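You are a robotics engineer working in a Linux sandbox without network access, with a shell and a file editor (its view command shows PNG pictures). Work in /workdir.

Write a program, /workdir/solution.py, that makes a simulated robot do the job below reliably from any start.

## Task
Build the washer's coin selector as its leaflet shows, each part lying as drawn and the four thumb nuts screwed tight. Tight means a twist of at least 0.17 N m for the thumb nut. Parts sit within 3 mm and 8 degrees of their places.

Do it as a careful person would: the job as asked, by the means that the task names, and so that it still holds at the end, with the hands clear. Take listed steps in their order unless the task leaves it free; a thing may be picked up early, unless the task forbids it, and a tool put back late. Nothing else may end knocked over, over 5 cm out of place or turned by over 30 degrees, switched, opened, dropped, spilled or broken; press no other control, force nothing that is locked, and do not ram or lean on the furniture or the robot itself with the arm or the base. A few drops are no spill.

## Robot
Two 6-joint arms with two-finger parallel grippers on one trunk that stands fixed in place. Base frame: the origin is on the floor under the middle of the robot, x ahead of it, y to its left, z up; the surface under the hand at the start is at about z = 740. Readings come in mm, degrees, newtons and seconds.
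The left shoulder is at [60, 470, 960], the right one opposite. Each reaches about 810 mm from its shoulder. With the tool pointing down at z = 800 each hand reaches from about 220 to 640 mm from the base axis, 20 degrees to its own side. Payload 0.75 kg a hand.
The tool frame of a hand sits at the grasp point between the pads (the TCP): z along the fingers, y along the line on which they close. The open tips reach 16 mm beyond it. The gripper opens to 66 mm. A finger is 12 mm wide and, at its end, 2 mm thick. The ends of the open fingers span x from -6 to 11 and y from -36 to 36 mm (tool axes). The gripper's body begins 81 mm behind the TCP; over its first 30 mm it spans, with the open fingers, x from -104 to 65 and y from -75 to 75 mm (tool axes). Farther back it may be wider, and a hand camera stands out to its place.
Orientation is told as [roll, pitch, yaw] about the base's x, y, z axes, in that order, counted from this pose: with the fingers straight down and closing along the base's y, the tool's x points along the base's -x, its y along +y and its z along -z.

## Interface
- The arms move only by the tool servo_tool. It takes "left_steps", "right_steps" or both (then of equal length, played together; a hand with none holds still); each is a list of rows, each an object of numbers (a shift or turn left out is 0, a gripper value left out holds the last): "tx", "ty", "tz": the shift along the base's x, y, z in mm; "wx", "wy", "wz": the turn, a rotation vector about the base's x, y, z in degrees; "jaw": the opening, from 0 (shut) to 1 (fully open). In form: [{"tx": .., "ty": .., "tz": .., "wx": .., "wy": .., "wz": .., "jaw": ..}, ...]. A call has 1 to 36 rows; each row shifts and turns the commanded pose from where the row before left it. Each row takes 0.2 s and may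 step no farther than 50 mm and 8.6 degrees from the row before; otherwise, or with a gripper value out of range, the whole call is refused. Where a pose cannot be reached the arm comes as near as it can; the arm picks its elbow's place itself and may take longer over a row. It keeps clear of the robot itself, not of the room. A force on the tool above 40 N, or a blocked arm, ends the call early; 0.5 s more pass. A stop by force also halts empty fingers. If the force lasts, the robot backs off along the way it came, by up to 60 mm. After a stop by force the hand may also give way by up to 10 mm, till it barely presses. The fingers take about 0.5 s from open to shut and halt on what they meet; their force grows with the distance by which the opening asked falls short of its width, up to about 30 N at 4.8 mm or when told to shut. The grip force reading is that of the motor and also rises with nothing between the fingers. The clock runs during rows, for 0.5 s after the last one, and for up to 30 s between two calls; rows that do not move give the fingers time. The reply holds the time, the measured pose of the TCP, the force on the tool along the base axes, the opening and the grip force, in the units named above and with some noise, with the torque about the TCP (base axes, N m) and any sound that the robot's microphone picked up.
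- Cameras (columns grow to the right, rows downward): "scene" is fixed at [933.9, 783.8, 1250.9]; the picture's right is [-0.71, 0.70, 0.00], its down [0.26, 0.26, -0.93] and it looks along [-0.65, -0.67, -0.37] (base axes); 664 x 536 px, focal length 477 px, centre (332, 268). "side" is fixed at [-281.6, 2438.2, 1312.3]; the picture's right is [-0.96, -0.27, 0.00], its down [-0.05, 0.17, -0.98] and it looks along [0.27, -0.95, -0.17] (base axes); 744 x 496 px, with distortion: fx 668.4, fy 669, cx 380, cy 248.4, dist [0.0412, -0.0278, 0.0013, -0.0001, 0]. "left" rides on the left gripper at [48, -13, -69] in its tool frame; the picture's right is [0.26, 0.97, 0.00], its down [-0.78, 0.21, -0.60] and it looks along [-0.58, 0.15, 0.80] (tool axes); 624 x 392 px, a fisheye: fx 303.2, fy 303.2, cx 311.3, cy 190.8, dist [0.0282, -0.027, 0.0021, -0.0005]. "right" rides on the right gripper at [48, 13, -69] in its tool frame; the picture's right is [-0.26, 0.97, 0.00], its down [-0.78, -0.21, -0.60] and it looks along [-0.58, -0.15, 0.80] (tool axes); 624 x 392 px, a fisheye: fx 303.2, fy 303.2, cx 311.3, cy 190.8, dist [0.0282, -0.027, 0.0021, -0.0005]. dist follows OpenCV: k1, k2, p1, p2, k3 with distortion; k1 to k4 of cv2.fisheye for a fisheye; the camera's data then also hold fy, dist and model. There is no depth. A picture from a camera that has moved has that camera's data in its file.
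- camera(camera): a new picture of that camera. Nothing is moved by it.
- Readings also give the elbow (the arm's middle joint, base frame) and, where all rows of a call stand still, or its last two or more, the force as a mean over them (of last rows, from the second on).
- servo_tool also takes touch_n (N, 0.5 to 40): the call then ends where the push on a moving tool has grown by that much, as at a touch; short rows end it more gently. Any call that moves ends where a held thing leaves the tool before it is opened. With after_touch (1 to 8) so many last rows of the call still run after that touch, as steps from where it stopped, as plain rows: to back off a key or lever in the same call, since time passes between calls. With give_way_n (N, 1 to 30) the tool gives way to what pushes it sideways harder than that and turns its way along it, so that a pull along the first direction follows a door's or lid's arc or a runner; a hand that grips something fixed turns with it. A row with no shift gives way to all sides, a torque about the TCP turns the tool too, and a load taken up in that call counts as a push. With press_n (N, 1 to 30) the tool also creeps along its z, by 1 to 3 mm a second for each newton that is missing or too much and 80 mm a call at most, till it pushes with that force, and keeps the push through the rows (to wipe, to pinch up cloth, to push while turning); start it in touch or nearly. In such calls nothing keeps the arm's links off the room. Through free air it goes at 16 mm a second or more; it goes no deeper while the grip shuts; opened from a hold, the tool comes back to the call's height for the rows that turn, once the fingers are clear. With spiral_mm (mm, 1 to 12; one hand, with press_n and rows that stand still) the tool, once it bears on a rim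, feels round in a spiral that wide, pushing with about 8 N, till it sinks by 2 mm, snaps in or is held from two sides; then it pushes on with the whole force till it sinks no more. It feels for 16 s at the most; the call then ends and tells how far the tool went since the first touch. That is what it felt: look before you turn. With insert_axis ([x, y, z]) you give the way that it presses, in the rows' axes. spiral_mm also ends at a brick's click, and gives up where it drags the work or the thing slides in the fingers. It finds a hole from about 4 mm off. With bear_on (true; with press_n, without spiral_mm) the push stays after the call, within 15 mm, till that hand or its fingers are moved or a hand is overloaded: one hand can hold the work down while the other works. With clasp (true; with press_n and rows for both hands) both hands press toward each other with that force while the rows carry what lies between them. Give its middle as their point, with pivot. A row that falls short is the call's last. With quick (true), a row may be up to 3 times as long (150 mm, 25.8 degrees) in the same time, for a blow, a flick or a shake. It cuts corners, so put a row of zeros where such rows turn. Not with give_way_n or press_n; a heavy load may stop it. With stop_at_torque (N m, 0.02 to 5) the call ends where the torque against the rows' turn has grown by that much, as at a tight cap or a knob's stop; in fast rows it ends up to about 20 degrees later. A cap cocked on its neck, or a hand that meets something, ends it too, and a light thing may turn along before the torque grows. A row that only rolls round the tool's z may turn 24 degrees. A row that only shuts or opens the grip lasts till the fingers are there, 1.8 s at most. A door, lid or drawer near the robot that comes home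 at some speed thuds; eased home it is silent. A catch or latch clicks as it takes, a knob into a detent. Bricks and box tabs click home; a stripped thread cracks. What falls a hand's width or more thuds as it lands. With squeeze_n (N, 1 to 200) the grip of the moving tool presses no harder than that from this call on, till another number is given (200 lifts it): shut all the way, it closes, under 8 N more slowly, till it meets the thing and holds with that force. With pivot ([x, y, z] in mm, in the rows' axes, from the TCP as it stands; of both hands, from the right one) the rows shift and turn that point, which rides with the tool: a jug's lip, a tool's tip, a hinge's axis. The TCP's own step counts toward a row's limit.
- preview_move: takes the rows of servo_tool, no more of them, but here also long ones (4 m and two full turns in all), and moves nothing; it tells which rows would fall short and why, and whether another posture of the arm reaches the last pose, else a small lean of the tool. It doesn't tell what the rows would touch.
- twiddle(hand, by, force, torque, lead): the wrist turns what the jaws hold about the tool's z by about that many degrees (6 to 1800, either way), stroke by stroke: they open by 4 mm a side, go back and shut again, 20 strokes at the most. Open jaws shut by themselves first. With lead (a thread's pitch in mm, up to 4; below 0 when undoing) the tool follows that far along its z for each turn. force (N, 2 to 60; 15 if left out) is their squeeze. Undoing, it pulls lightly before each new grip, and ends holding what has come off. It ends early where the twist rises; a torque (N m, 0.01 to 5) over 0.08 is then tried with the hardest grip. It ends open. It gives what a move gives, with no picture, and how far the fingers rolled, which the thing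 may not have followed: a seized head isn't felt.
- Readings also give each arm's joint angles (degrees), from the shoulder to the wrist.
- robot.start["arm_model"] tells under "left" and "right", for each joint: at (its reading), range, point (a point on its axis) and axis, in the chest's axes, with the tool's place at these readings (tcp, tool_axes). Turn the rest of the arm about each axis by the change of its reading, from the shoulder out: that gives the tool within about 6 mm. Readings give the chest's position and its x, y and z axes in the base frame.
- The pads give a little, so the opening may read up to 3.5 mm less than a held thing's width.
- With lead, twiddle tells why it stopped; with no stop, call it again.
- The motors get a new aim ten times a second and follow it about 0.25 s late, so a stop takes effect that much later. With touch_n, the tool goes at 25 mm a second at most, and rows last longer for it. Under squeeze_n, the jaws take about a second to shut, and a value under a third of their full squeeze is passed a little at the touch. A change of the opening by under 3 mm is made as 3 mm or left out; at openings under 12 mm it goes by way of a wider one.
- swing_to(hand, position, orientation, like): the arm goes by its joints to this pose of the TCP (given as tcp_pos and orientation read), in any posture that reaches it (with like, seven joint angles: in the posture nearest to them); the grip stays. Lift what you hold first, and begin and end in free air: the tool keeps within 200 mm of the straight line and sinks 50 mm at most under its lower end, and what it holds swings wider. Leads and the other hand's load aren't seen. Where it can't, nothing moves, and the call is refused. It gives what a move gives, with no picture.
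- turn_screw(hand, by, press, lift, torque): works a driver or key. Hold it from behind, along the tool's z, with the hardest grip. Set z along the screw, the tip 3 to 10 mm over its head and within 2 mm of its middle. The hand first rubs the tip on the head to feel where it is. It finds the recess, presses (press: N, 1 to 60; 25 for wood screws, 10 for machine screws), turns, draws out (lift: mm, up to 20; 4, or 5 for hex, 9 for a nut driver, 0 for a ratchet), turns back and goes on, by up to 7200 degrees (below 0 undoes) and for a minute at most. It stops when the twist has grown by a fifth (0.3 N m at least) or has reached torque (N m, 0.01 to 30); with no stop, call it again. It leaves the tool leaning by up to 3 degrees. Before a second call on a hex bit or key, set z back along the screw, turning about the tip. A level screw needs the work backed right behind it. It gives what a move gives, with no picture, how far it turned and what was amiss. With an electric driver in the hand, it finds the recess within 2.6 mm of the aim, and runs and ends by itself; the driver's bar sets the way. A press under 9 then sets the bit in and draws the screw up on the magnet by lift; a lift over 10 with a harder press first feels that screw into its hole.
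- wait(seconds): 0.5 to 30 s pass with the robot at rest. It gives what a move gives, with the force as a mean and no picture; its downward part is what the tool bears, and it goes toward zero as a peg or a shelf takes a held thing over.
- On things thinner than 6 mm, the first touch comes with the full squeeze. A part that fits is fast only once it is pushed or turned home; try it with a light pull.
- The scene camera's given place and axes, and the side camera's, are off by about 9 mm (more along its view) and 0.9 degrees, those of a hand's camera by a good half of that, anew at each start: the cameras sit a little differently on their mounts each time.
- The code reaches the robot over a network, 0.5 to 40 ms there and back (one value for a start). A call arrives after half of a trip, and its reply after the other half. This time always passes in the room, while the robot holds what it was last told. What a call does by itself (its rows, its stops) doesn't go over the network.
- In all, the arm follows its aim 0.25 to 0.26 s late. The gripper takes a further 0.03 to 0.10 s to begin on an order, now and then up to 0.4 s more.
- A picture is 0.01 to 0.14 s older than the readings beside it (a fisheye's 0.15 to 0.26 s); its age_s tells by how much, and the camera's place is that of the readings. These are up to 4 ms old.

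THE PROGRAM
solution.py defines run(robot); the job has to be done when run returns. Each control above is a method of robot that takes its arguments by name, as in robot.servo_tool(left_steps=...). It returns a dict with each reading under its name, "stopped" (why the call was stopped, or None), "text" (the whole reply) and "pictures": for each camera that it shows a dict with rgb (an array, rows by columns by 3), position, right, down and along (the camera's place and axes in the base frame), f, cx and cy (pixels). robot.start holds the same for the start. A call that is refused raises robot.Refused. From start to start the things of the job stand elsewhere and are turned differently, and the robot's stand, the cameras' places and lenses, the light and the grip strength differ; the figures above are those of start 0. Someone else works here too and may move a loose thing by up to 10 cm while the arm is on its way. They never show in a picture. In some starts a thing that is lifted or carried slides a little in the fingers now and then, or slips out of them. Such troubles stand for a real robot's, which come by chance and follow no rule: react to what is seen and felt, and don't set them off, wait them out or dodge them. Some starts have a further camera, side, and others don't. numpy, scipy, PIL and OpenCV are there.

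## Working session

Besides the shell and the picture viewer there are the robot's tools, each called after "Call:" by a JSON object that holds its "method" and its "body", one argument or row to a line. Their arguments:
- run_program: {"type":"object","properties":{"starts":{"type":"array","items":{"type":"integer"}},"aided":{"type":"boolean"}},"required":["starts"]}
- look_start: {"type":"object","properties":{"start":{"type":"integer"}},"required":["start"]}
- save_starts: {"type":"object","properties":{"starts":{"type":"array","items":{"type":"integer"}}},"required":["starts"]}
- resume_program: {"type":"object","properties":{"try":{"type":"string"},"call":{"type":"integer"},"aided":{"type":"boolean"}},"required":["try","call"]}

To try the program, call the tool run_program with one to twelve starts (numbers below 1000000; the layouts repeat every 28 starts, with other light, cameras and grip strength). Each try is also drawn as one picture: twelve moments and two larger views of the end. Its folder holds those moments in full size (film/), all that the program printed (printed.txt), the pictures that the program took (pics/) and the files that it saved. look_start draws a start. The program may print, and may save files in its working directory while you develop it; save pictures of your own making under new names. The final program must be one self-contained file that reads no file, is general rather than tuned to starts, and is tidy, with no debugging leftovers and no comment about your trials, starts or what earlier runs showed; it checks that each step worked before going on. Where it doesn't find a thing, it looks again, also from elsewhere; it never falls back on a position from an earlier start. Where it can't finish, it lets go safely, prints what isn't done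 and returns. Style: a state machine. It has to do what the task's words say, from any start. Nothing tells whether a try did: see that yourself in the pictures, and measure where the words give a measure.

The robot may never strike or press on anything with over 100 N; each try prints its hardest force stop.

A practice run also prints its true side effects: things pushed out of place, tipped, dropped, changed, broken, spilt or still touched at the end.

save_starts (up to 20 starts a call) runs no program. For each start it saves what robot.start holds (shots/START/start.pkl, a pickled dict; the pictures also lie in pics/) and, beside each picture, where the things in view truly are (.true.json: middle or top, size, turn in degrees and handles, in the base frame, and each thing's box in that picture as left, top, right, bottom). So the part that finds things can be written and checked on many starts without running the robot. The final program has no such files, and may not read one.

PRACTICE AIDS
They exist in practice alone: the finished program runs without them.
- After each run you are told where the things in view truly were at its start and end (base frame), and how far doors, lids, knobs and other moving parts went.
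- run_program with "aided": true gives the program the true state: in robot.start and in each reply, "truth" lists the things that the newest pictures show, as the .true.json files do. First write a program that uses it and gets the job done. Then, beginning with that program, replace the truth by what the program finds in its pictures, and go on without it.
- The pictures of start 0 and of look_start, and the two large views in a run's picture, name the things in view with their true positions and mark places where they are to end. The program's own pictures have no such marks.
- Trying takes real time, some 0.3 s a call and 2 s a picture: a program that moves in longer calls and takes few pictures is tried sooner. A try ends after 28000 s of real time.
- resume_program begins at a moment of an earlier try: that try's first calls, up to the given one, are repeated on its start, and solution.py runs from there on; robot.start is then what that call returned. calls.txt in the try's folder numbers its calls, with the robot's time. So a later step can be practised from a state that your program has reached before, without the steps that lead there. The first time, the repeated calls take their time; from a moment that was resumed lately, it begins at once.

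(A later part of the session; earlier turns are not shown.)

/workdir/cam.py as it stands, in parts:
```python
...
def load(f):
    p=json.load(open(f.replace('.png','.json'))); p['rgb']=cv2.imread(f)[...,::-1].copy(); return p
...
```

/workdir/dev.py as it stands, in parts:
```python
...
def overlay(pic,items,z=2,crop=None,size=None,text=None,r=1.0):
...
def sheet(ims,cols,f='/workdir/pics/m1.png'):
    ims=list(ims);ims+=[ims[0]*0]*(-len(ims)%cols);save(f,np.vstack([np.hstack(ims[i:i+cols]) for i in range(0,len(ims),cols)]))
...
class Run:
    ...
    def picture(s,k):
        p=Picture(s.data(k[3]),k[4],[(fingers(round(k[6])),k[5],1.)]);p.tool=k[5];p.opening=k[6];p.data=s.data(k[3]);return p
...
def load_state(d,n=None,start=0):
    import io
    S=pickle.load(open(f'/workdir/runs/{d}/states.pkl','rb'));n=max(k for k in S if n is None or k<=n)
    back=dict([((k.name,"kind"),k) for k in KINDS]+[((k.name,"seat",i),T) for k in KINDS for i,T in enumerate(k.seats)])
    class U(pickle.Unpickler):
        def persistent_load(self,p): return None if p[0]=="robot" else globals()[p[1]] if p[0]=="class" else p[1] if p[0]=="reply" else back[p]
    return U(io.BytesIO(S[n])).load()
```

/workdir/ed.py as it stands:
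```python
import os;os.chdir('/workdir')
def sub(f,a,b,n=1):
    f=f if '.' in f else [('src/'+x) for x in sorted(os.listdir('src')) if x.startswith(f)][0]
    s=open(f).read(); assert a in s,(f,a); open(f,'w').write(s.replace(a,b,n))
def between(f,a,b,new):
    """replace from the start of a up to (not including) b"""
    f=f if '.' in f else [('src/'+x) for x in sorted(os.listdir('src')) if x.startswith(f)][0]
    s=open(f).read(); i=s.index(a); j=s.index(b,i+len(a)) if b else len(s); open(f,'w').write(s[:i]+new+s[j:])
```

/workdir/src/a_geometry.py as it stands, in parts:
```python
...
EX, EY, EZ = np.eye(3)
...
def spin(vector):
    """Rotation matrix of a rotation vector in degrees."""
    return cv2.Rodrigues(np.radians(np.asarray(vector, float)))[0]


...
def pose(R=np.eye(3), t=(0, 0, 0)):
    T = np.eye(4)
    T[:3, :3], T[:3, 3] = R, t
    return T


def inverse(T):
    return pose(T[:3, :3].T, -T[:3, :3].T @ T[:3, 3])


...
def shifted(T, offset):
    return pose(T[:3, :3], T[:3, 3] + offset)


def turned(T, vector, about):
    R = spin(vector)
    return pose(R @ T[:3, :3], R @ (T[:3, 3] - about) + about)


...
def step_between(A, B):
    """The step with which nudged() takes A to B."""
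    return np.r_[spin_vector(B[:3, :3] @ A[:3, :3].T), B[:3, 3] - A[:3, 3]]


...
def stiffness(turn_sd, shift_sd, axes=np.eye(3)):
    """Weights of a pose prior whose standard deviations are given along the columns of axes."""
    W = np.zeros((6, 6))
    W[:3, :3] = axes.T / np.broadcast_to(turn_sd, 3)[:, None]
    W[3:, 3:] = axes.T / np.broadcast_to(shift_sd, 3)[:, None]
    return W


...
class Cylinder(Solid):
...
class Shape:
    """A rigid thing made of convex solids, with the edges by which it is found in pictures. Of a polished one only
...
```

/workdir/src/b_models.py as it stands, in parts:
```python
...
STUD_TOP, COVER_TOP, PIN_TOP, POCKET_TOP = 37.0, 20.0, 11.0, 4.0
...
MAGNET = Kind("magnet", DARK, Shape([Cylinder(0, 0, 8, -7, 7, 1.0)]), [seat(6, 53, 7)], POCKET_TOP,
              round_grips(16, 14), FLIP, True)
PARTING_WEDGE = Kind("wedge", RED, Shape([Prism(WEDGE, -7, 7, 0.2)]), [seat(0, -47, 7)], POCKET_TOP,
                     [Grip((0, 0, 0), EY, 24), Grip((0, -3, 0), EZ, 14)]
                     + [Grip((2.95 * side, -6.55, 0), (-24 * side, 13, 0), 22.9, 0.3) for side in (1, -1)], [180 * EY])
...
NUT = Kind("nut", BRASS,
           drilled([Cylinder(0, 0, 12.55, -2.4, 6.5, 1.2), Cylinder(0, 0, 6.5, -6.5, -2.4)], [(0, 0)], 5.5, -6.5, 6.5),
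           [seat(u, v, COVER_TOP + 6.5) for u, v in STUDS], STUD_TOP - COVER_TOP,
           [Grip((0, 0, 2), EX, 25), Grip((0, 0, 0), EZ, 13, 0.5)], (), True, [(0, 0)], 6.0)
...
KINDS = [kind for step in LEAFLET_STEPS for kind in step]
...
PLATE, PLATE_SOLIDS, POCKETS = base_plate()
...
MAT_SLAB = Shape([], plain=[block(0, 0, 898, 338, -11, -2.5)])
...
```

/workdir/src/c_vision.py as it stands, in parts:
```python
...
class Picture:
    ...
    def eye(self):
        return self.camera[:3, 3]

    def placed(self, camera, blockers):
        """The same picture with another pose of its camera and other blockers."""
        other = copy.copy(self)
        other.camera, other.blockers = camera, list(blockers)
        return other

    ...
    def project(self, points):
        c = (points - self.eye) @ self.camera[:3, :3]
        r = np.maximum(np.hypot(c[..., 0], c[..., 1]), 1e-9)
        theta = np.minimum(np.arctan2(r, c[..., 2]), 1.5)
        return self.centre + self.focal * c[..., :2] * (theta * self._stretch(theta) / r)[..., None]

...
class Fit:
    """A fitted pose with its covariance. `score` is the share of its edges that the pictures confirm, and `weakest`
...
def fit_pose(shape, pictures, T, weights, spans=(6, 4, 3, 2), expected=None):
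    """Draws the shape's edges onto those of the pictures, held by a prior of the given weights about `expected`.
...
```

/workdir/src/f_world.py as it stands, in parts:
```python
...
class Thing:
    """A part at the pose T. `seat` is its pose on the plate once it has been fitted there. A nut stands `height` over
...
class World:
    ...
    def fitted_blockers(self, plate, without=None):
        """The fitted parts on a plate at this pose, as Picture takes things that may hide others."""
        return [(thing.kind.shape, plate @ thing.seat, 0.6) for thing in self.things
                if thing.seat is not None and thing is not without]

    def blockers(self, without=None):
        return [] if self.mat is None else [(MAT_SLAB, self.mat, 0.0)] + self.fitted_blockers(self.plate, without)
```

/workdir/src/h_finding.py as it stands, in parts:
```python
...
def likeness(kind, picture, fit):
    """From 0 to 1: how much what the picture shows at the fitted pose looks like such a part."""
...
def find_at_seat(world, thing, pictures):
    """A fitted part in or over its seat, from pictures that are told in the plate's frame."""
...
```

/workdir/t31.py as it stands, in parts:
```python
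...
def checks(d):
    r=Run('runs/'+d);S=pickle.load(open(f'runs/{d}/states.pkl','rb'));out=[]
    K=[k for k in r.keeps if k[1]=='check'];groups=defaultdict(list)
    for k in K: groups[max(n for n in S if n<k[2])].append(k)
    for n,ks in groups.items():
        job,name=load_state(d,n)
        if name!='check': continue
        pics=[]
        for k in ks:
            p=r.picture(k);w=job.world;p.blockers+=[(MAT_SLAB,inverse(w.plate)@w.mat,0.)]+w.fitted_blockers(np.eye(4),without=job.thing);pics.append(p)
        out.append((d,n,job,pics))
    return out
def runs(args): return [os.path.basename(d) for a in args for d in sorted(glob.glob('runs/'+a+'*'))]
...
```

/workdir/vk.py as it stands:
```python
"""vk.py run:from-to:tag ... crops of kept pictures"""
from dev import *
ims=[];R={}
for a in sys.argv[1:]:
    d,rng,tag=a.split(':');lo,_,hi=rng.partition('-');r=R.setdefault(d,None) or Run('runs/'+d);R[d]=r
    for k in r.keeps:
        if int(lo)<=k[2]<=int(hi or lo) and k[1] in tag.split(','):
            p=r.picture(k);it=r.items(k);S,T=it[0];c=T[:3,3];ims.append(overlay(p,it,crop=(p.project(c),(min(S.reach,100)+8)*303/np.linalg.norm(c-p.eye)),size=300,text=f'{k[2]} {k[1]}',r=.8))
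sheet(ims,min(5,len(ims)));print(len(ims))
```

```bash
cd /workdir && python3 - <<'EOF'
from ed import *
sub('t31.py',"if name!='check': continue","if name!='check' or job.thing.seat is None or job.thing.kind.name!=ks[0][7][0][0]: continue")
sub('t31.py',"max(n for n in S if n<k[2])","max(n for n in S if n<k[2]-1)")
EOF
time python3 t31.py 028 030
```

```text
roller 8 score/tilt/yaw/topxy/topz  min [ 0.7   0.21  0.08  0.11 -0.49] med [ 0.79  0.86  0.53  0.41 -0.3 ] max [ 0.85  1.63  0.8   0.54 -0.07]
short ramp 8 score/tilt/yaw/topxy/topz  min [ 0.86  0.12  0.03  0.05 -0.39] med [ 0.91  0.45  0.27  0.45 -0.13] max [ 0.94  0.74  0.62  0.66 -0.03]
long ramp 8 score/tilt/yaw/topxy/topz  min [ 0.82  0.07  0.04  0.18 -0.47] med [ 0.86  0.91  0.2   0.51 -0.2 ] max [0.92 1.83 0.5  0.74 0.27]
anvil 8 score/tilt/yaw/topxy/topz  min [ 0.78  0.88  0.22  0.06 -1.34] med [ 0.85  2.47  0.45  0.29 -1.08] max [ 0.89  3.35  1.56  0.61 -0.58]
     030_start17 427 2 0.28 [-2.63  1.21 -3.08  1.25 -0.61  2.36] top [ 1.41 -0.29  2.35] False
     030_start17 427 3 0.28 [-2.07  2.56 -0.25  0.39 -0.44  1.86] top [ 0.7  -0.19  1.85] False
magnet 13 score/tilt/yaw/topxy/topz  min [ 0.49  2.02  0.    0.11 -1.63] med [ 0.68  3.9   0.69  0.68 -0.24] max [0.75 6.83 3.4  1.2  0.66]
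     030_start1 226 2 0.70 [-3.2  -6.9  -1.11  0.59 -0.99  0.55] top [-0.25 -0.59  0.48] False
     030_start1 320 2 0.69 [-5.91 -4.75 -1.17  0.68 -0.82  0.11] top [ 0.11 -0.09  0.05] False
     030_start1 320 4 0.69 [-4.36 -6.1  -0.37  0.75 -0.7  -0.15] top [ 0.01 -0.17 -0.21] False
     030_start14 269 2 0.65 [-9.88 -4.59  0.06  0.08  0.44  0.94] top [-0.48  1.64  0.81] False
     030_start14 269 4 0.62 [-9.89 -5.17 -0.67  0.03  0.46  0.79] top [-0.59  1.67  0.65] False
     030_start21 345 2 0.65 [-4.84 -3.64  1.24 -0.69 -0.21 -1.59] top [-1.14  0.37 -1.63] True
wedge 5 score/tilt/yaw/topxy/topz  min [ 0.74  0.36  0.13  0.34 -0.99] med [ 0.82  0.72  0.36  0.69 -0.67] max [ 0.89  1.45  0.68  1.   -0.19]
switch 5 score/tilt/yaw/topxy/topz  min [ 0.71  0.07  0.07  0.16 -0.13] med [ 0.78  0.38  0.13  0.37 -0.1 ] max [0.84 1.92 0.28 0.94 0.37]
lever 4 score/tilt/yaw/topxy/topz  min [ 0.7   0.2   0.13  0.12 -0.42] med [ 0.74  0.92  0.34  0.22 -0.3 ] max [ 0.76  1.3   0.66  0.59 -0.21]
cradle 4 score/tilt/yaw/topxy/topz  min [ 0.81  0.28  0.02  0.24 -0.63] med [ 0.82  0.43  0.07  0.45 -0.54] max [ 0.84  0.69  1.11  0.8  -0.13]
spacer 15 score/tilt/yaw/topxy/topz  min [ 0.51  0.47  0.07  0.15 -2.43] med [0.67 1.26 0.7  0.44 0.13] max [0.75 2.31 1.57 1.57 1.34]
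     030_start21 651 2 0.51 [ 1.63 -1.64  0.15  1.51  1.14 -2.42] top [ 1.28  0.91 -2.43] True
cover 3 score/tilt/yaw/topxy/topz  min [ 0.55  0.27  0.02  0.18 -0.69] med [ 0.57  0.27  0.1   0.54 -0.62] max [ 0.6   0.62  0.19  0.78 -0.4 ]
nut 38 score/tilt/yaw/topxy/topz  min [ 0.33  0.65  0.08  0.05 -9.69] med [ 0.72  2.79  0.6   0.51 -3.79] max [0.83 6.31 2.51 1.49 2.24]
     028_start19 979 2 0.71 [-1.45  0.05 -0.56  0.11 -0.39  0.5 ] top [ 0.12 -0.23  0.5 ] True
     028_start19 1053 2 0.70 [ 1.66  1.75 -0.69 -0.57  0.07 -0.36] top [-0.37 -0.12 -0.37] True
     028_start5 897 2 0.62 [ 2.84 -0.74 -1.13 -0.23  1.03 -1.17] top [-0.32  0.7  -1.18] True
     028_start5 906 2 0.60 [-0.09  1.64  0.31 -0.21  0.65 -0.63] top [-0.02  0.66 -0.63] True
     028_start5 1062 2 0.64 [ 4.43 -0.86 -0.34  1.44  0.15  0.92] top [ 1.34 -0.35  0.9 ] True
     028_start5 1161 2 0.62 [-4.87  1.79  0.27 -0.18 -0.34 -2.36] top [ 0.02  0.21 -2.39] True
     028_start6 1059 2 0.82 [ 4.19 -0.98 -0.62  0.69  0.47  1.83] top [ 0.58 -0.    1.81] True
     028_start6 1071 2 0.80 [-3.51  0.04  0.72  0.6  -0.07  3.09] top [0.6  0.33 3.08] True
     028_start6 1094 2 0.82 [ 3.39 -0.36  0.45  0.67  0.23  1.65] top [ 0.63 -0.16  1.64] True
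     030_start21 1011 2 0.83 [ 0.82 -0.11  2.27  1.41 -0.4   8.24] top [ 1.4  -0.5   8.24] True
     030_start21 1301 2 0.73 [ 2.09 -1.59 -1.    0.2  -0.42  0.52] top [ 0.02 -0.65  0.51] True
     030_start4 812 2 0.63 [ 2.63 -1.91 -1.69 -0.66  0.37  3.97] top [-0.88  0.07  3.96] True
     030_start4 972 2 0.58 [-1.66 -2.   -0.43  0.81 -0.7   3.21] top [ 0.59 -0.51  3.2 ] True
     030_start4 1003 2 0.58 [ 1.63 -3.22 -0.77  1.39  0.02  2.22] top [ 1.02 -0.16  2.21] True
     030_start4 1054 2 0.68 [-1.73 -2.04 -1.03  0.25 -0.62  0.65] top [ 0.03 -0.42  0.65] True
     030_start4 1195 2 0.18 [ 0.46  0.43 -0.45 -1.11  0.08  1.89] top [-1.06  0.03  1.89] False
     030_start4 1195 4 0.17 [ 0.34  1.11  0.07 -0.34  0.35  1.09] top [-0.22  0.31  1.09] False
     030_start4 1248 2 0.33 [-2.73 -2.09 -0.27  0.34 -0.41  5.59] top [ 0.11 -0.1   5.58] True
     030_start4 1260 2 0.63 [-3.5   1.11 -0.78 -0.08 -0.4  -3.26] top [ 0.05 -0.   -3.27] True
     030_start4 1278 2 0.73 [-2.42  1.28 -0.51  0.07 -0.19 -3.68] top [ 0.21  0.09 -3.69] True
     030_start4 1297 2 0.34 [ 3.26 -9.77  1.12  0.09 -0.18  0.17] top [-1.   -0.55  0.06] False
     030_start4 1297 3 0.38 [-2.24 -5.7   0.45  0.13 -0.87 -1.4 ] top [-0.52 -0.62 -1.43] True
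     030_start4 1311 2 0.45 [-13.83  -0.08   0.33  -0.19  -0.88  -1.08] top [-0.2   0.67 -1.27] False
     030_start4 1311 3 0.44 [-5.8  -2.48 -0.6  -0.14 -0.93 -2.06] top [-0.42 -0.27 -2.1 ] True
     030_start4 1332 2 0.35 [ 0.61 -8.78 -0.08  0.01 -0.34  1.69] top [-0.99 -0.41  1.61] False
     030_start4 1332 3 0.38 [-3.6  -6.13  0.31  0.36 -1.19 -1.21] top [-0.33 -0.79 -1.26] False
     030_start4 1353 2 0.35 [ 3.53 -9.25  1.15  0.3  -0.02 -0.37] top [-0.74 -0.42 -0.46] False
     030_start4 1353 3 0.57 [-2.99 -1.61 -0.08 -0.29 -0.73 -2.44] top [-0.47 -0.39 -2.45] True
real	0m10.931s
user	0m8.461s
sys	0m1.240s
```

```bash
cd /workdir && python3 - <<'EOF'
from ed import *
between('t31.py','def checks','def runs','''def checks(d):
    r=Run('runs/'+d);S=pickle.load(open(f'runs/{d}/states.pkl','rb'));out=[];groups=[]
    for k in r.keeps:
        if k[1]!='check': continue
        if groups and k[2]-groups[-1][-1][2]<=3 and k[7][0][0]==groups[-1][0][7][0][0] and len(groups[-1])<4: groups[-1].append(k)
        else: groups.append([k])
    for ks in groups:
        if len(ks)<2: continue
        job,name=load_state(d,ks[0][2]-2);w=job.world;kind=[q for q in KINDS if q.name==ks[0][7][0][0]][0]
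        seat=min(kind.seats,key=lambda s:np.linalg.norm((s-ks[0][7][0][1])[:3,3]));job.thing=([t for t in w.things if t.seat is seat]+[Thing(kind,None,seat=seat)])[0]
        pics=[]
        for k in ks:
            p=r.picture(k);p.blockers+=[(MAT_SLAB,inverse(w.plate)@w.mat,0.)]+w.fitted_blockers(np.eye(4),without=job.thing);pics.append(p)
        out.append((d,ks[0][2],job,pics))
    return out
''')
EOF
cat > t32.py <<'EOF'
from t31 import *
ims=[]
for d in runs(sys.argv[2:]):
    for d,n,job,pics in checks(d):
        th=job.thing
        if th.kind.name==sys.argv[1]:
            for p in pics[:2]:
                c=th.seat[:3,3];p.blockers.append((POCKETS,np.eye(4),0.));ims.append(overlay(p,[(th.kind.shape,th.seat)],crop=(p.project(c),(th.kind.shape.reach+4)*303/np.linalg.norm(c-p.eye)),size=260,text=f'{d[2:]} {n}',r=.7))
sheet(ims,6);print(len(ims))
EOF
python3 t32.py magnet 028 030
```

```text
32
```

View /workdir/pics/m1.png

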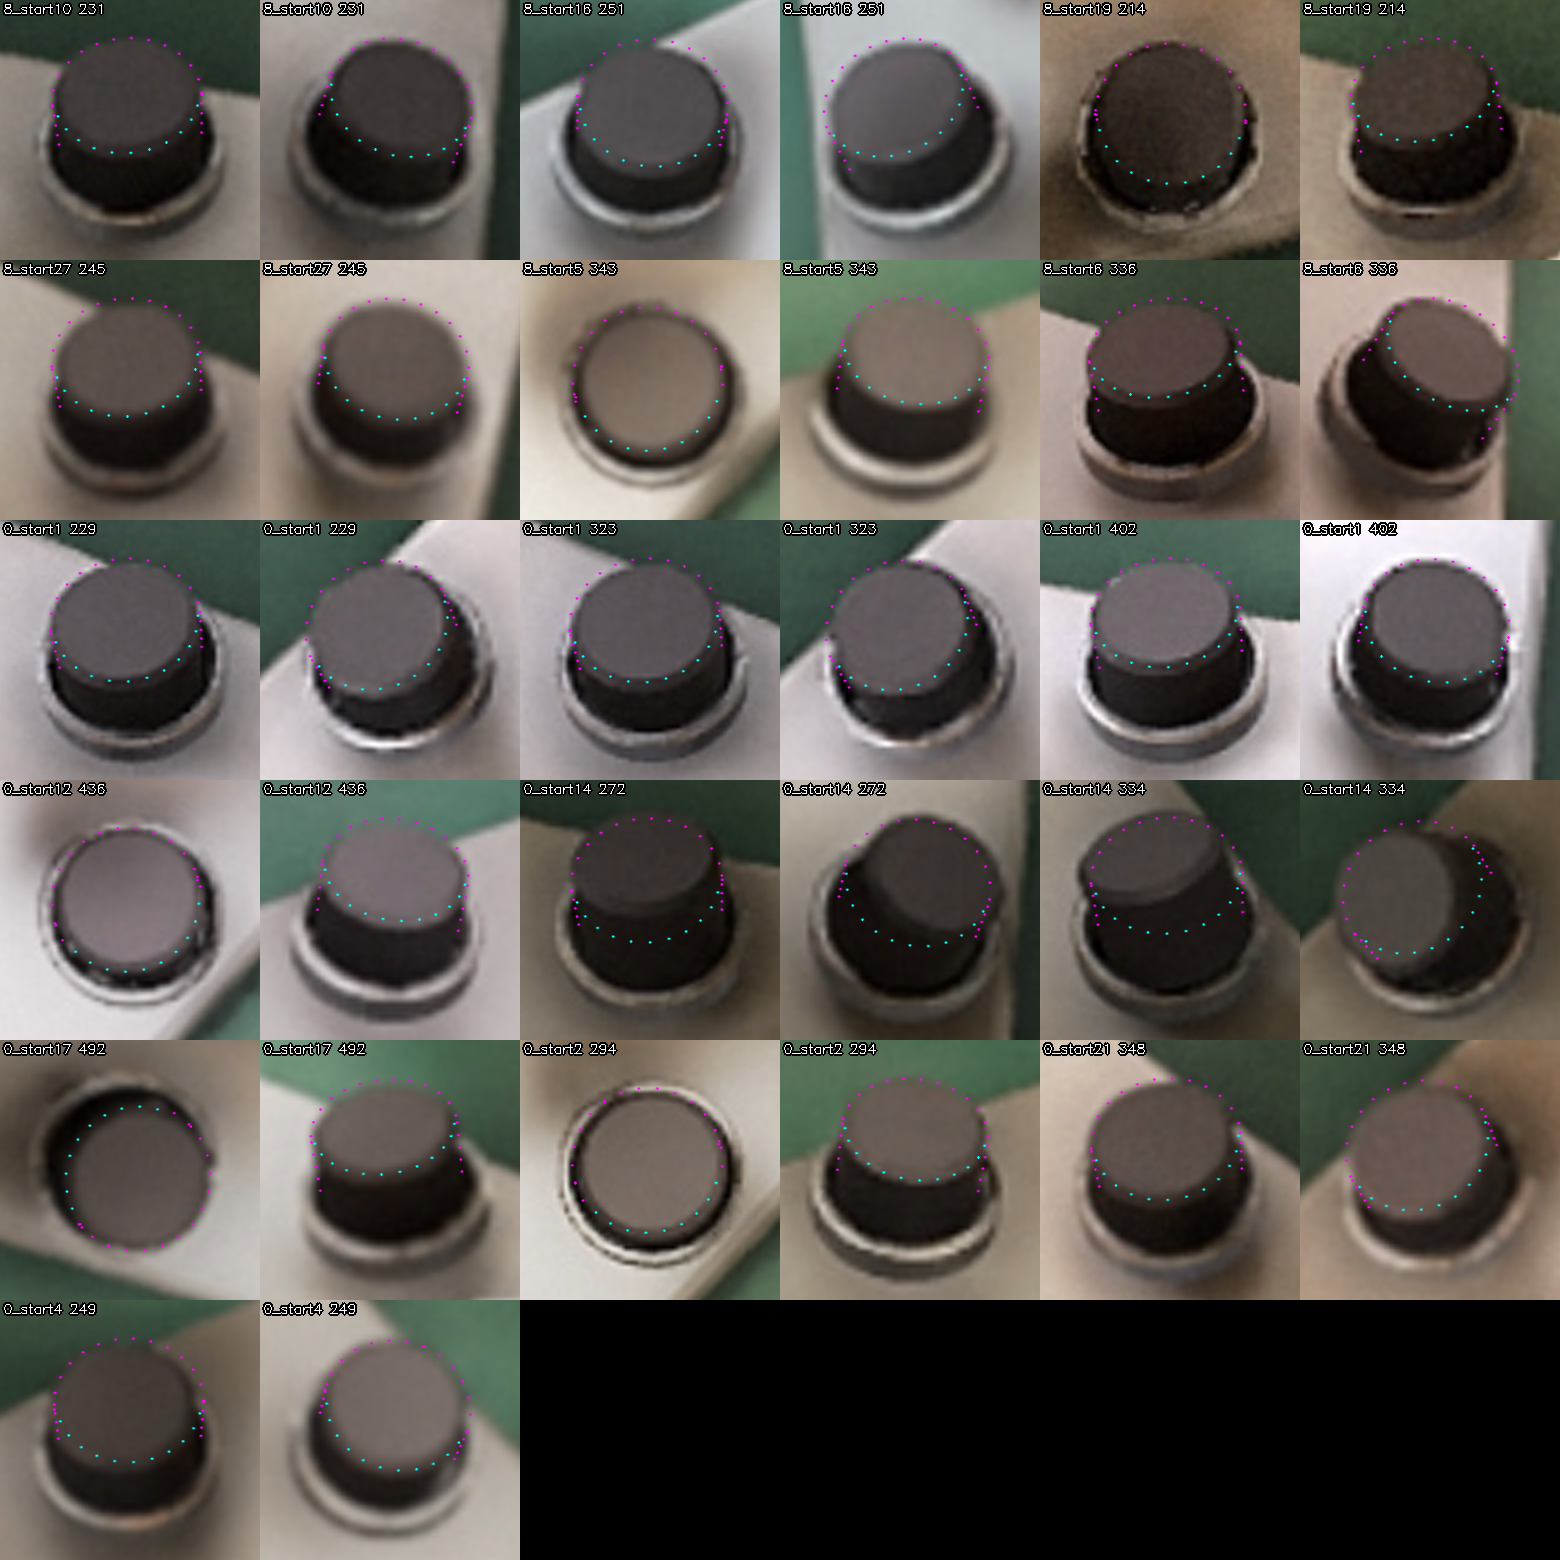

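```bash
cd /workdir && python3 - <<'EOF'
from ed import *
between('h','def find_at_seat','def is_home','''def find_at_seat(world, thing, pictures):
    """A fitted part in its seat, hanging over it or cocked on its pocket's rim, from pictures in the plate's frame."""
    kind, seat = thing.kind, thing.seat
    others = world.fitted_blockers(np.eye(4), without=thing) + [(POCKETS, np.eye(4), 2.0)]
    views = [picture.placed(picture.camera, picture.blockers + others) for picture in pictures]
    starts = [(shifted(seat, rise * EZ), 0.04 * (rise <= kind.short_of_seat)) for rise in {0.0, kind.short_of_seat or 4.0, kind.catch}]
    if kind.catch == POCKET_TOP:
        starts += [(shifted(turned(seat, spin(EZ * turn) @ EX * 14, seat[:3, 3] - 3 * EZ), 2 * EZ), 0.0) for turn in range(0, 360, 45)]
    finds = []
    for start, bonus in starts:
        fit = fit_pose(kind.shape, views, start, stiffness(1.5, 1.2) if len(starts) > 3 else stiffness(3, 2.5), (5, 3, 2))
        share = np.median([likeness(kind, view, Fit(fit.T, 1.0, 1.0)) for view in views])
        finds.append(Thing(kind, fit.T, fit.score * share + bonus))
    return max(finds, key=lambda found: found.score)


''')
EOF
time python3 t31.py 028 030 | grep -v -E '^ +.*start.* True$' ; cat t30.out
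```

```text
roller 14 score/tilt/yaw/topxy/topz  min [ 0.7   0.21  0.08  0.11 -0.49] med [ 0.8   0.86  0.6   0.4  -0.3 ] max [ 0.86  1.84  1.55  0.58 -0.07]
short ramp 14 score/tilt/yaw/topxy/topz  min [ 0.83  0.12  0.03  0.05 -0.45] med [ 0.89  0.45  0.22  0.55 -0.13] max [0.94 1.   0.62 1.   0.02]
long ramp 14 score/tilt/yaw/topxy/topz  min [ 0.82  0.07  0.04  0.18 -0.55] med [ 0.86  0.63  0.2   0.48 -0.26] max [0.92 1.83 0.5  0.74 0.27]
anvil 14 score/tilt/yaw/topxy/topz  min [ 0.76  0.63  0.02  0.09 -1.34] med [ 0.84  1.6   0.34  0.36 -0.79] max [0.89 2.88 1.18 0.97 0.86]
     030_start17 430 2 0.27 [-1.88  0.83 -2.77  1.3  -0.4   2.13] top [ 1.41 -0.17  2.12] False
     030_start17 430 3 0.28 [ 9.25  9.96 -2.65 -0.38  0.08  1.03] top [ 0.8  -1.06  0.84] False
magnet 20 score/tilt/yaw/topxy/topz  min [ 0.6   0.81  0.    0.07 -1.06] med [ 0.69  3.5   0.18  0.32 -0.12] max [0.73 4.83 0.72 1.04 0.31]
     030_start14 272 2 0.63 [-11.3  -11.46  -0.15   0.13   0.59   0.95] top [-1.25  1.96  0.67] False
     030_start14 272 4 0.60 [-10.82 -11.17  -0.23   0.19   0.6    0.94] top [-1.16  1.9   0.69] False
     030_start14 334 2 0.55 [  8.37 -14.51  -0.75  -0.03  -0.24   2.17] top [-1.78 -1.24  1.87] False
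     030_start21 348 2 0.65 [ 9.32 -8.94 -0.1   0.19  0.23  0.34] top [-0.9  -0.9   0.16] False
wedge 11 score/tilt/yaw/topxy/topz  min [ 0.77  0.15  0.04  0.01 -0.9 ] med [ 0.83  0.41  0.38  0.54 -0.4 ] max [ 0.92  1.07  0.75  1.   -0.07]
switch 11 score/tilt/yaw/topxy/topz  min [ 0.58  0.07  0.07  0.16 -0.13] med [0.79 0.39 0.24 0.45 0.02] max [0.86 1.92 0.98 0.94 0.37]
lever 10 score/tilt/yaw/topxy/topz  min [ 0.7   0.2   0.06  0.12 -0.88] med [ 0.75  0.55  0.26  0.31 -0.24] max [ 0.78  1.3   1.67  0.81 -0.02]
cradle 10 score/tilt/yaw/topxy/topz  min [ 0.77  0.28  0.02  0.11 -1.17] med [ 0.81  0.7   0.38  0.38 -0.48] max [ 0.84  1.36  1.11  0.8  -0.13]
spacer 38 score/tilt/yaw/topxy/topz  min [ 0.31  0.47  0.03  0.15 -2.43] med [0.68 1.48 0.79 0.57 0.11] max [0.76 2.75 3.86 1.57 1.34]
cover 8 score/tilt/yaw/topxy/topz  min [ 0.52  0.22  0.02  0.18 -1.51] med [ 0.59  0.37  0.11  0.53 -0.73] max [ 0.61  0.92  0.19  0.93 -0.18]
nut 51 score/tilt/yaw/topxy/topz  min [ 0.33  0.65  0.08  0.05 -9.69] med [ 0.73  2.53  0.59  0.5  -0.63] max [0.83 6.31 2.51 1.49 2.24]
     028_start27 1213 2 0.26 [ 2.    3.25  0.25 -0.17 -0.06  5.98] top [ 0.2  -0.28  5.97] False
     028_start27 1213 4 0.22 [ 0.11 -0.5   0.57 -0.67 -0.51  1.44] top [-0.73 -0.53  1.44] False
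     030_start4 1198 2 0.18 [ 0.46  0.43 -0.45 -1.11  0.08  1.89] top [-1.06  0.03  1.89] False
     030_start4 1198 4 0.17 [ 0.34  1.11  0.07 -0.34  0.35  1.09] top [-0.22  0.31  1.09] False
     030_start4 1300 2 0.34 [ 3.26 -9.77  1.12  0.09 -0.18  0.17] top [-1.   -0.55  0.06] False
     030_start4 1314 2 0.45 [-13.83  -0.08   0.33  -0.19  -0.88  -1.08] top [-0.2   0.67 -1.27] False
     030_start4 1335 2 0.35 [ 0.61 -8.78 -0.08  0.01 -0.34  1.69] top [-0.99 -0.41  1.61] False
     030_start4 1335 3 0.38 [-3.6  -6.13  0.31  0.36 -1.19 -1.21] top [-0.33 -0.79 -1.26] False
     030_start4 1356 2 0.35 [ 3.53 -9.25  1.15  0.3  -0.02 -0.37] top [-0.74 -0.42 -0.46] False
real	0m23.161s
user	0m20.099s
sys	0m1.142s
```

```bash
cd /workdir && cat > t33.py <<'EOF'
from t31 import *
for d in runs(['028','030']):
    for d,n,job,pics in checks(d):
        th=job.thing;kind,seat=th.kind,th.seat
        views=[p.placed(p.camera,p.blockers+[(POCKETS,np.eye(4),2.)]) for p in pics[:2]]
        if kind is PARTING_WEDGE: print(d,n,'wedge',np.array([fit_pose(kind.shape,views,seat@l,stiffness(1.5,1.2),(5,3,2)).score for l in kind.lookalikes]))
        if kind is MAGNET:
            print(d,n,'magnet',*[np.array([fit_pose(kind.shape,views,seat,W,(5,3,2)).score,max(fit_pose(kind.shape,views,shifted(turned(seat, spin(EZ * turn) @ EX * 14, seat[:3, 3] - 3 * EZ), 2 * EZ),W,(5,3,2)).score for turn in range(0,360,45))]) for W in (stiffness(1.5,1.2),stiffness(1,.6),stiffness(.7,.4))])
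EOF
python3 t33.py; cat t30.out
```

```text
028_start10 231 magnet [0.69 0.67] [0.67 0.62] [0.68 0.59]
028_start10 259 wedge [0.79 0.64 0.64]
028_start16 251 magnet [0.69 0.64] [0.66 0.61] [0.65 0.55]
028_start16 303 wedge [0.82 0.68 0.69]
028_start19 214 magnet [0.65 0.61] [0.61 0.61] [0.59 0.58]
028_start19 245 wedge [0.79 0.61 0.6 ]
028_start27 245 magnet [0.63 0.59] [0.6  0.55] [0.57 0.53]
028_start27 295 wedge [0.79 0.63 0.65]
028_start5 343 magnet [0.63 0.62] [0.61 0.61] [0.62 0.57]
028_start5 368 wedge [0.77 0.65 0.63]
028_start6 336 magnet [0.66 0.57] [0.63 0.52] [0.58 0.48]
028_start6 370 wedge [0.73 0.61 0.72]
030_start1 229 magnet [0.64 0.68] [0.63 0.65] [0.64 0.64]
030_start1 323 magnet [0.64 0.65] [0.65 0.56] [0.64 0.53]
030_start1 402 magnet [0.67 0.62] [0.63 0.59] [0.59 0.59]
030_start1 440 wedge [0.88 0.69 0.77]
030_start12 436 magnet [0.69 0.6 ] [0.69 0.57] [0.66 0.53]
030_start14 272 magnet [0.47 0.63] [0.47 0.62] [0.46 0.62]
030_start14 334 magnet [0.46 0.55] [0.45 0.53] [0.45 0.53]
030_start14 371 wedge [0.82 0.68 0.66]
030_start17 492 magnet [0.67 0.6 ] [0.64 0.57] [0.64 0.5 ]
030_start17 527 wedge [0.78 0.67 0.63]
030_start2 294 magnet [0.65 0.62] [0.64 0.63] [0.64 0.59]
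030_start21 348 magnet [0.6  0.65] [0.58 0.65] [0.55 0.6 ]
030_start21 382 wedge [0.82 0.65 0.67]
030_start4 249 magnet [0.56 0.58] [0.56 0.58] [0.56 0.55]
030_start4 286 wedge [0.73 0.62 0.61]
```

```bash
cd /workdir && cat > t34.py <<'EOF'
from t31 import *
C=[]
for d in runs(['028','030']):
    for d,n,job,pics in checks(d):
        if job.thing.kind is MAGNET: C.append((d,n,[p.placed(p.camera,p.blockers+[(POCKETS,np.eye(4),2.)]) for p in pics[:2]]))
seat=MAGNET.seats[0]
for r,top,rr in ((8,7,1),(8,7,1.6),(8,7,2.2),(8,6.6,1),(8,6.6,.5),(8,6.6,1.6),(8,6.3,1),(7.8,6.8,1),(7.8,6.6,.5),(8.2,6.8,2)):
    S=Shape([Cylinder(0,0,r,-7,top,rr)]);out=[]
    for d,n,v in C:
        W=stiffness(1,.6);a=fit_pose(S,v,seat,W,(5,3,2));b=max(fit_pose(S,v,shifted(turned(seat, spin(EZ * turn) @ EX * 14, seat[:3, 3] - 3 * EZ), 2 * EZ),W,(5,3,2)).score for turn in range(0,360,45))
        out.append((a.score,a.score-b,*step_between(seat,a.T),'start14' in d))
    o=np.array(out);g=o[o[:,-1]==0];print(r,top,rr,'score %.3f margin mean %.3f min %.3f'%(g[:,0].mean(),g[:,1].mean(),g[:,1].min()),'tilted',o[o[:,-1]==1,1],'bias',g[:,2:8].mean(0))
EOF
python3 t34.py; cat t30.out
```

```text
8 7 1 score 0.628 margin mean 0.033 min -0.070 tilted [-0.15 -0.08] bias [-0.26 -0.91  0.05 -0.1  -0.25 -0.41]
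8 7 1.6 score 0.629 margin mean 0.022 min -0.053 tilted [-0.14 -0.08] bias [-0.4  -0.95  0.06 -0.11 -0.22 -0.16]
8 7 2.2 score 0.630 margin mean 0.019 min -0.067 tilted [-0.1  -0.14] bias [-0.48 -0.86  0.06 -0.1  -0.2   0.1 ]
8 6.6 1 score 0.642 margin mean 0.038 min -0.052 tilted [-0.16 -0.08] bias [-0.23 -0.89  0.03 -0.12 -0.21 -0.13]
8 6.6 0.5 score 0.641 margin mean 0.052 min -0.089 tilted [-0.17 -0.06] bias [-0.25 -0.55  0.03 -0.12 -0.22 -0.38]
8 6.6 1.6 score 0.641 margin mean 0.029 min -0.063 tilted [-0.15 -0.08] bias [-0.34 -1.02  0.03 -0.11 -0.2   0.16]
8 6.3 1 score 0.646 margin mean 0.033 min -0.065 tilted [-0.15 -0.1 ] bias [ 0.24 -0.35  0.03 -0.12 -0.19 -0.04]
7.8 6.8 1 score 0.641 margin mean 0.033 min -0.090 tilted [-0.17 -0.09] bias [-0.25 -1.08 -0.01 -0.13 -0.24 -0.16]
7.8 6.6 0.5 score 0.648 margin mean 0.046 min -0.097 tilted [-0.18 -0.05] bias [-0.14 -0.98 -0.02 -0.14 -0.26 -0.22]
8.2 6.8 2 score 0.637 margin mean 0.034 min -0.073 tilted [-0.13 -0.08] bias [-0.36 -1.04  0.04 -0.08 -0.16  0.08]
```

```bash
cd /workdir && python3 - <<'EOF'
from ed import *
sub('h','stiffness(1.5, 1.2) if len(starts) > 3 else stiffness(3, 2.5)','stiffness(1, 0.6) if len(starts) > 3 else stiffness(3, 2.5)')
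EOF
python3 t31.py 028 030 | awk '!/^ +0/ || $4<0.56 || /False/' ; cat t30.out; python3 vk.py 030_start4:1245-1252:check 028_start27:1210-1218:check 030_start4:1296-1302:check 030_start4:1330-1338:check
```

```text
roller 14 score/tilt/yaw/topxy/topz  min [ 0.7   0.21  0.08  0.11 -0.49] med [ 0.8   0.86  0.6   0.4  -0.3 ] max [ 0.86  1.84  1.55  0.58 -0.07]
short ramp 14 score/tilt/yaw/topxy/topz  min [ 0.83  0.12  0.03  0.05 -0.45] med [ 0.89  0.45  0.22  0.55 -0.13] max [0.94 1.   0.62 1.   0.02]
long ramp 14 score/tilt/yaw/topxy/topz  min [ 0.82  0.07  0.04  0.18 -0.55] med [ 0.86  0.63  0.2   0.48 -0.26] max [0.92 1.83 0.5  0.74 0.27]
anvil 14 score/tilt/yaw/topxy/topz  min [ 0.76  0.47  0.03  0.09 -1.32] med [ 0.84  1.12  0.27  0.35 -0.76] max [0.88 2.32 1.02 1.   1.02]
     030_start17 430 2 0.25 [-1.05  0.67 -2.02  1.28 -0.22  1.77] top [ 1.37 -0.1   1.77] False
     030_start17 430 3 0.28 [ 9.47  9.82 -1.85 -0.34  0.    1.33] top [ 0.83 -1.16  1.13] False
magnet 20 score/tilt/yaw/topxy/topz  min [ 0.6   0.6   0.01  0.08 -1.02] med [ 0.67  1.37  0.11  0.41 -0.25] max [ 0.73  3.41  0.3   0.97 -0.09]
     030_start14 272 2 0.62 [-10.58 -10.87  -0.07   0.09   0.64   1.05] top [-1.22  1.92  0.81] False
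     030_start14 272 4 0.60 [-10.2  -10.49  -0.11   0.17   0.57   1.03] top [-1.1   1.81  0.8 ] False
     030_start14 334 2 0.53 [  9.5  -11.23  -0.29  -0.11  -0.19   1.99] top [-1.47 -1.33  1.76] False
     030_start21 348 2 0.65 [ 9.65 -9.3   0.    0.23  0.2   0.6 ] top [-0.9  -0.97  0.41] False
wedge 11 score/tilt/yaw/topxy/topz  min [ 0.76  0.09  0.01  0.01 -0.88] med [ 0.83  0.31  0.37  0.54 -0.36] max [ 0.93  0.67  0.67  0.99 -0.08]
switch 11 score/tilt/yaw/topxy/topz  min [ 0.58  0.07  0.07  0.16 -0.13] med [0.79 0.39 0.24 0.45 0.02] max [0.86 1.92 0.98 0.94 0.37]
lever 10 score/tilt/yaw/topxy/topz  min [ 0.7   0.2   0.06  0.12 -0.88] med [ 0.75  0.55  0.26  0.31 -0.24] max [ 0.78  1.3   1.67  0.81 -0.02]
cradle 10 score/tilt/yaw/topxy/topz  min [ 0.77  0.28  0.02  0.11 -1.17] med [ 0.81  0.7   0.38  0.38 -0.48] max [ 0.84  1.36  1.11  0.8  -0.13]
spacer 38 score/tilt/yaw/topxy/topz  min [ 0.31  0.47  0.03  0.15 -2.43] med [0.68 1.48 0.79 0.57 0.11] max [0.76 2.75 3.86 1.57 1.34]
     028_start6 713 2 0.31 [ 1.67  0.97 -0.51  0.24  0.21 -0.15] top [ 0.38 -0.02 -0.16] True
     030_start21 654 2 0.51 [ 1.63 -1.64  0.15  1.51  1.14 -2.42] top [ 1.28  0.91 -2.43] True
cover 8 score/tilt/yaw/topxy/topz  min [ 0.52  0.22  0.02  0.18 -1.51] med [ 0.59  0.37  0.11  0.53 -0.73] max [ 0.61  0.92  0.19  0.93 -0.18]
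nut 51 score/tilt/yaw/topxy/topz  min [ 0.33  0.65  0.08  0.05 -9.69] med [ 0.73  2.53  0.59  0.5  -0.63] max [0.83 6.31 2.51 1.49 2.24]
     028_start27 1213 2 0.26 [ 2.    3.25  0.25 -0.17 -0.06  5.98] top [ 0.2  -0.28  5.97] False
     028_start27 1213 4 0.22 [ 0.11 -0.5   0.57 -0.67 -0.51  1.44] top [-0.73 -0.53  1.44] False
     030_start4 1198 2 0.18 [ 0.46  0.43 -0.45 -1.11  0.08  1.89] top [-1.06  0.03  1.89] False
     030_start4 1198 4 0.17 [ 0.34  1.11  0.07 -0.34  0.35  1.09] top [-0.22  0.31  1.09] False
     030_start4 1251 2 0.33 [-2.73 -2.09 -0.27  0.34 -0.41  5.59] top [ 0.11 -0.1   5.58] True
     030_start4 1300 2 0.34 [ 3.26 -9.77  1.12  0.09 -0.18  0.17] top [-1.   -0.55  0.06] False
     030_start4 1300 3 0.38 [-2.24 -5.7   0.45  0.13 -0.87 -1.4 ] top [-0.52 -0.62 -1.43] True
     030_start4 1314 2 0.45 [-13.83  -0.08   0.33  -0.19  -0.88  -1.08] top [-0.2   0.67 -1.27] False
     030_start4 1314 3 0.44 [-5.8  -2.48 -0.6  -0.14 -0.93 -2.06] top [-0.42 -0.27 -2.1 ] True
     030_start4 1335 2 0.35 [ 0.61 -8.78 -0.08  0.01 -0.34  1.69] top [-0.99 -0.41  1.61] False
     030_start4 1335 3 0.38 [-3.6  -6.13  0.31  0.36 -1.19 -1.21] top [-0.33 -0.79 -1.26] False
     030_start4 1356 2 0.35 [ 3.53 -9.25  1.15  0.3  -0.02 -0.37] top [-0.74 -0.42 -0.46] False
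12
```

View /workdir/pics/m1.png

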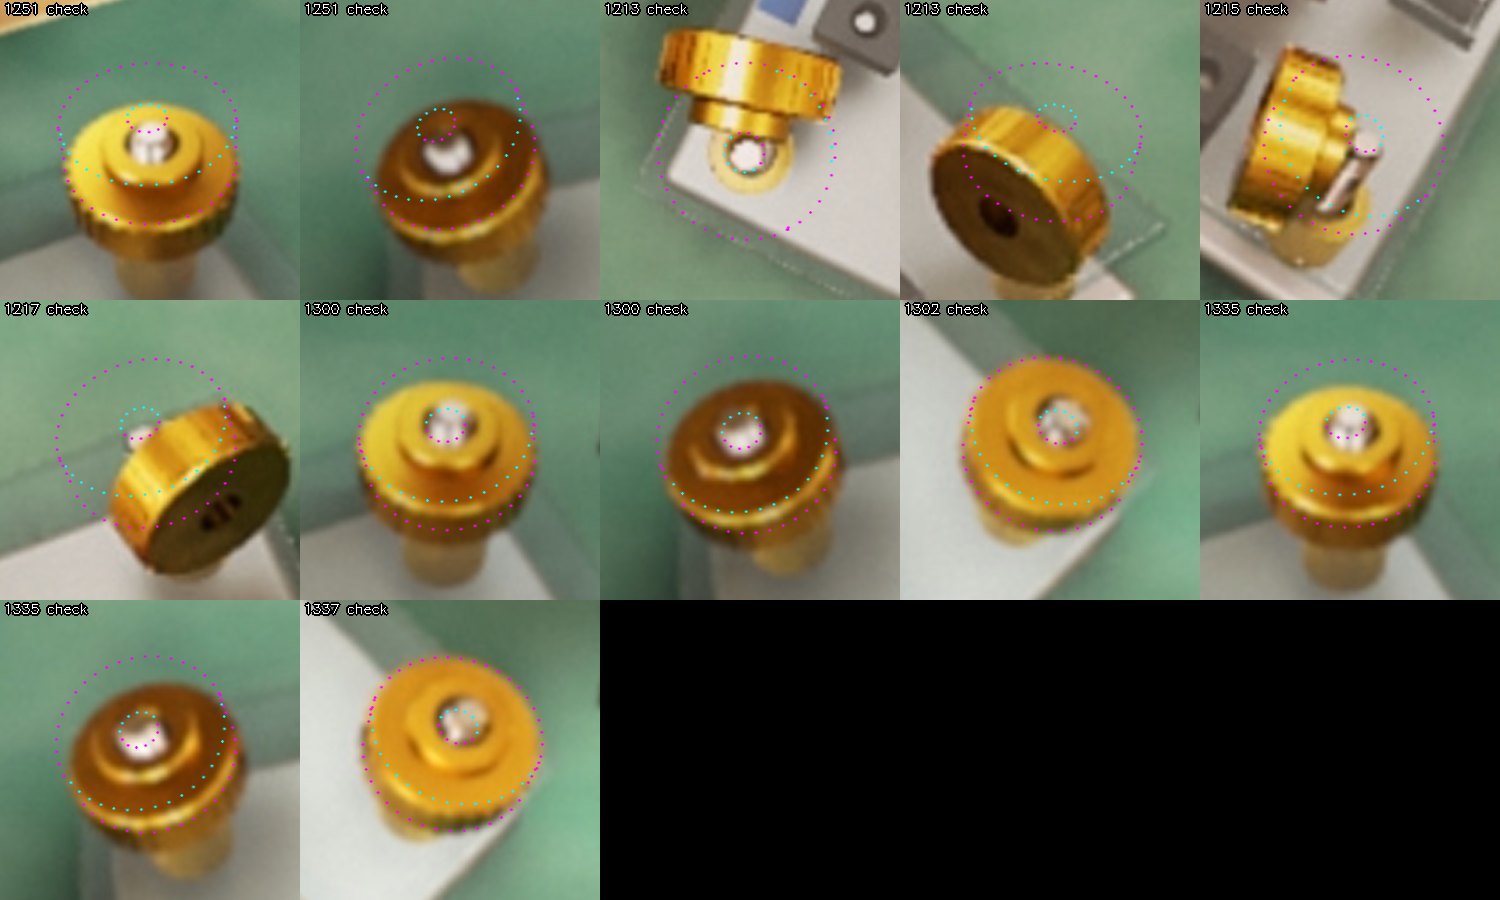

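```bash
cd /workdir && cat > t35.py <<'EOF'
from t31 import *
def one(d):
    out=[]
    for d,n,job,pics in checks(d):
        th=job.thing;kind,seat=th.kind,th.seat
        if kind is NUT:
            F=[max((fit_pose(kind.shape,pics[:2],shifted(seat,r*EZ)@l,stiffness(3,2.5),(5,3,2)) for r in (0,6,17)),key=lambda f:f.score) for l in (np.eye(4),pose(spin(180*EX)))]
            out.append(f"{d[2:]} {n} {F[0].score:.2f}/{F[1].score:.2f}"+('  <<<<' if F[1].score>F[0].score-.05 else ''))
    return out
with Pool(2) as P: print('; '.join(sum(P.map(one,runs(['028','030'])),[])))
EOF
python3 t35.py; cat t30.out;  python3 vk.py 028_start6:713:check 030_start21:654:check 030_start21:1011-1015:check 030_start4:812-816:check 028_start6:1059-1075:check
```

```text
8_start19 614 0.77/0.43; 8_start19 742 0.67/0.40; 8_start19 887 0.59/0.46; 8_start19 982 0.67/0.55; 8_start19 1056 0.66/0.58; 8_start27 587 0.73/0.52; 8_start27 834 0.78/0.40; 8_start27 1013 0.71/0.29; 8_start27 1213 0.22/0.22  <<<<; 8_start5 697 0.72/0.52; 8_start5 839 0.56/0.30; 8_start5 900 0.58/0.46; 8_start5 909 0.56/0.44; 8_start5 994 0.70/0.51; 8_start5 1065 0.60/0.43; 8_start5 1164 0.58/0.44; 8_start6 810 0.65/0.29; 8_start6 973 0.78/0.56; 8_start6 985 0.74/0.54; 8_start6 1014 0.78/0.56; 8_start6 1062 0.78/0.59; 8_start6 1074 0.76/0.57; 8_start6 1097 0.78/0.60; 0_start1 806 0.73/0.36; 0_start1 975 0.75/0.44; 0_start1 1135 0.68/0.36; 0_start1 1262 0.76/0.28; 0_start21 740 0.75/0.48; 0_start21 871 0.75/0.34; 0_start21 1014 0.79/0.47; 0_start21 1148 0.74/0.29; 0_start21 1304 0.69/0.54; 0_start4 670 0.71/0.52; 0_start4 815 0.59/0.46; 0_start4 975 0.54/0.43; 0_start4 1006 0.54/0.41; 0_start4 1057 0.64/0.46; 0_start4 1198 0.17/0.17  <<<<; 0_start4 1251 0.29/0.49  <<<<; 0_start4 1263 0.59/0.64  <<<<; 0_start4 1281 0.69/0.65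  <<<<; 0_start4 1300 0.30/0.59  <<<<; 0_start4 1314 0.41/0.65  <<<<; 0_start4 1335 0.31/0.55  <<<<; 0_start4 1356 0.31/0.58  <<<<
12
```

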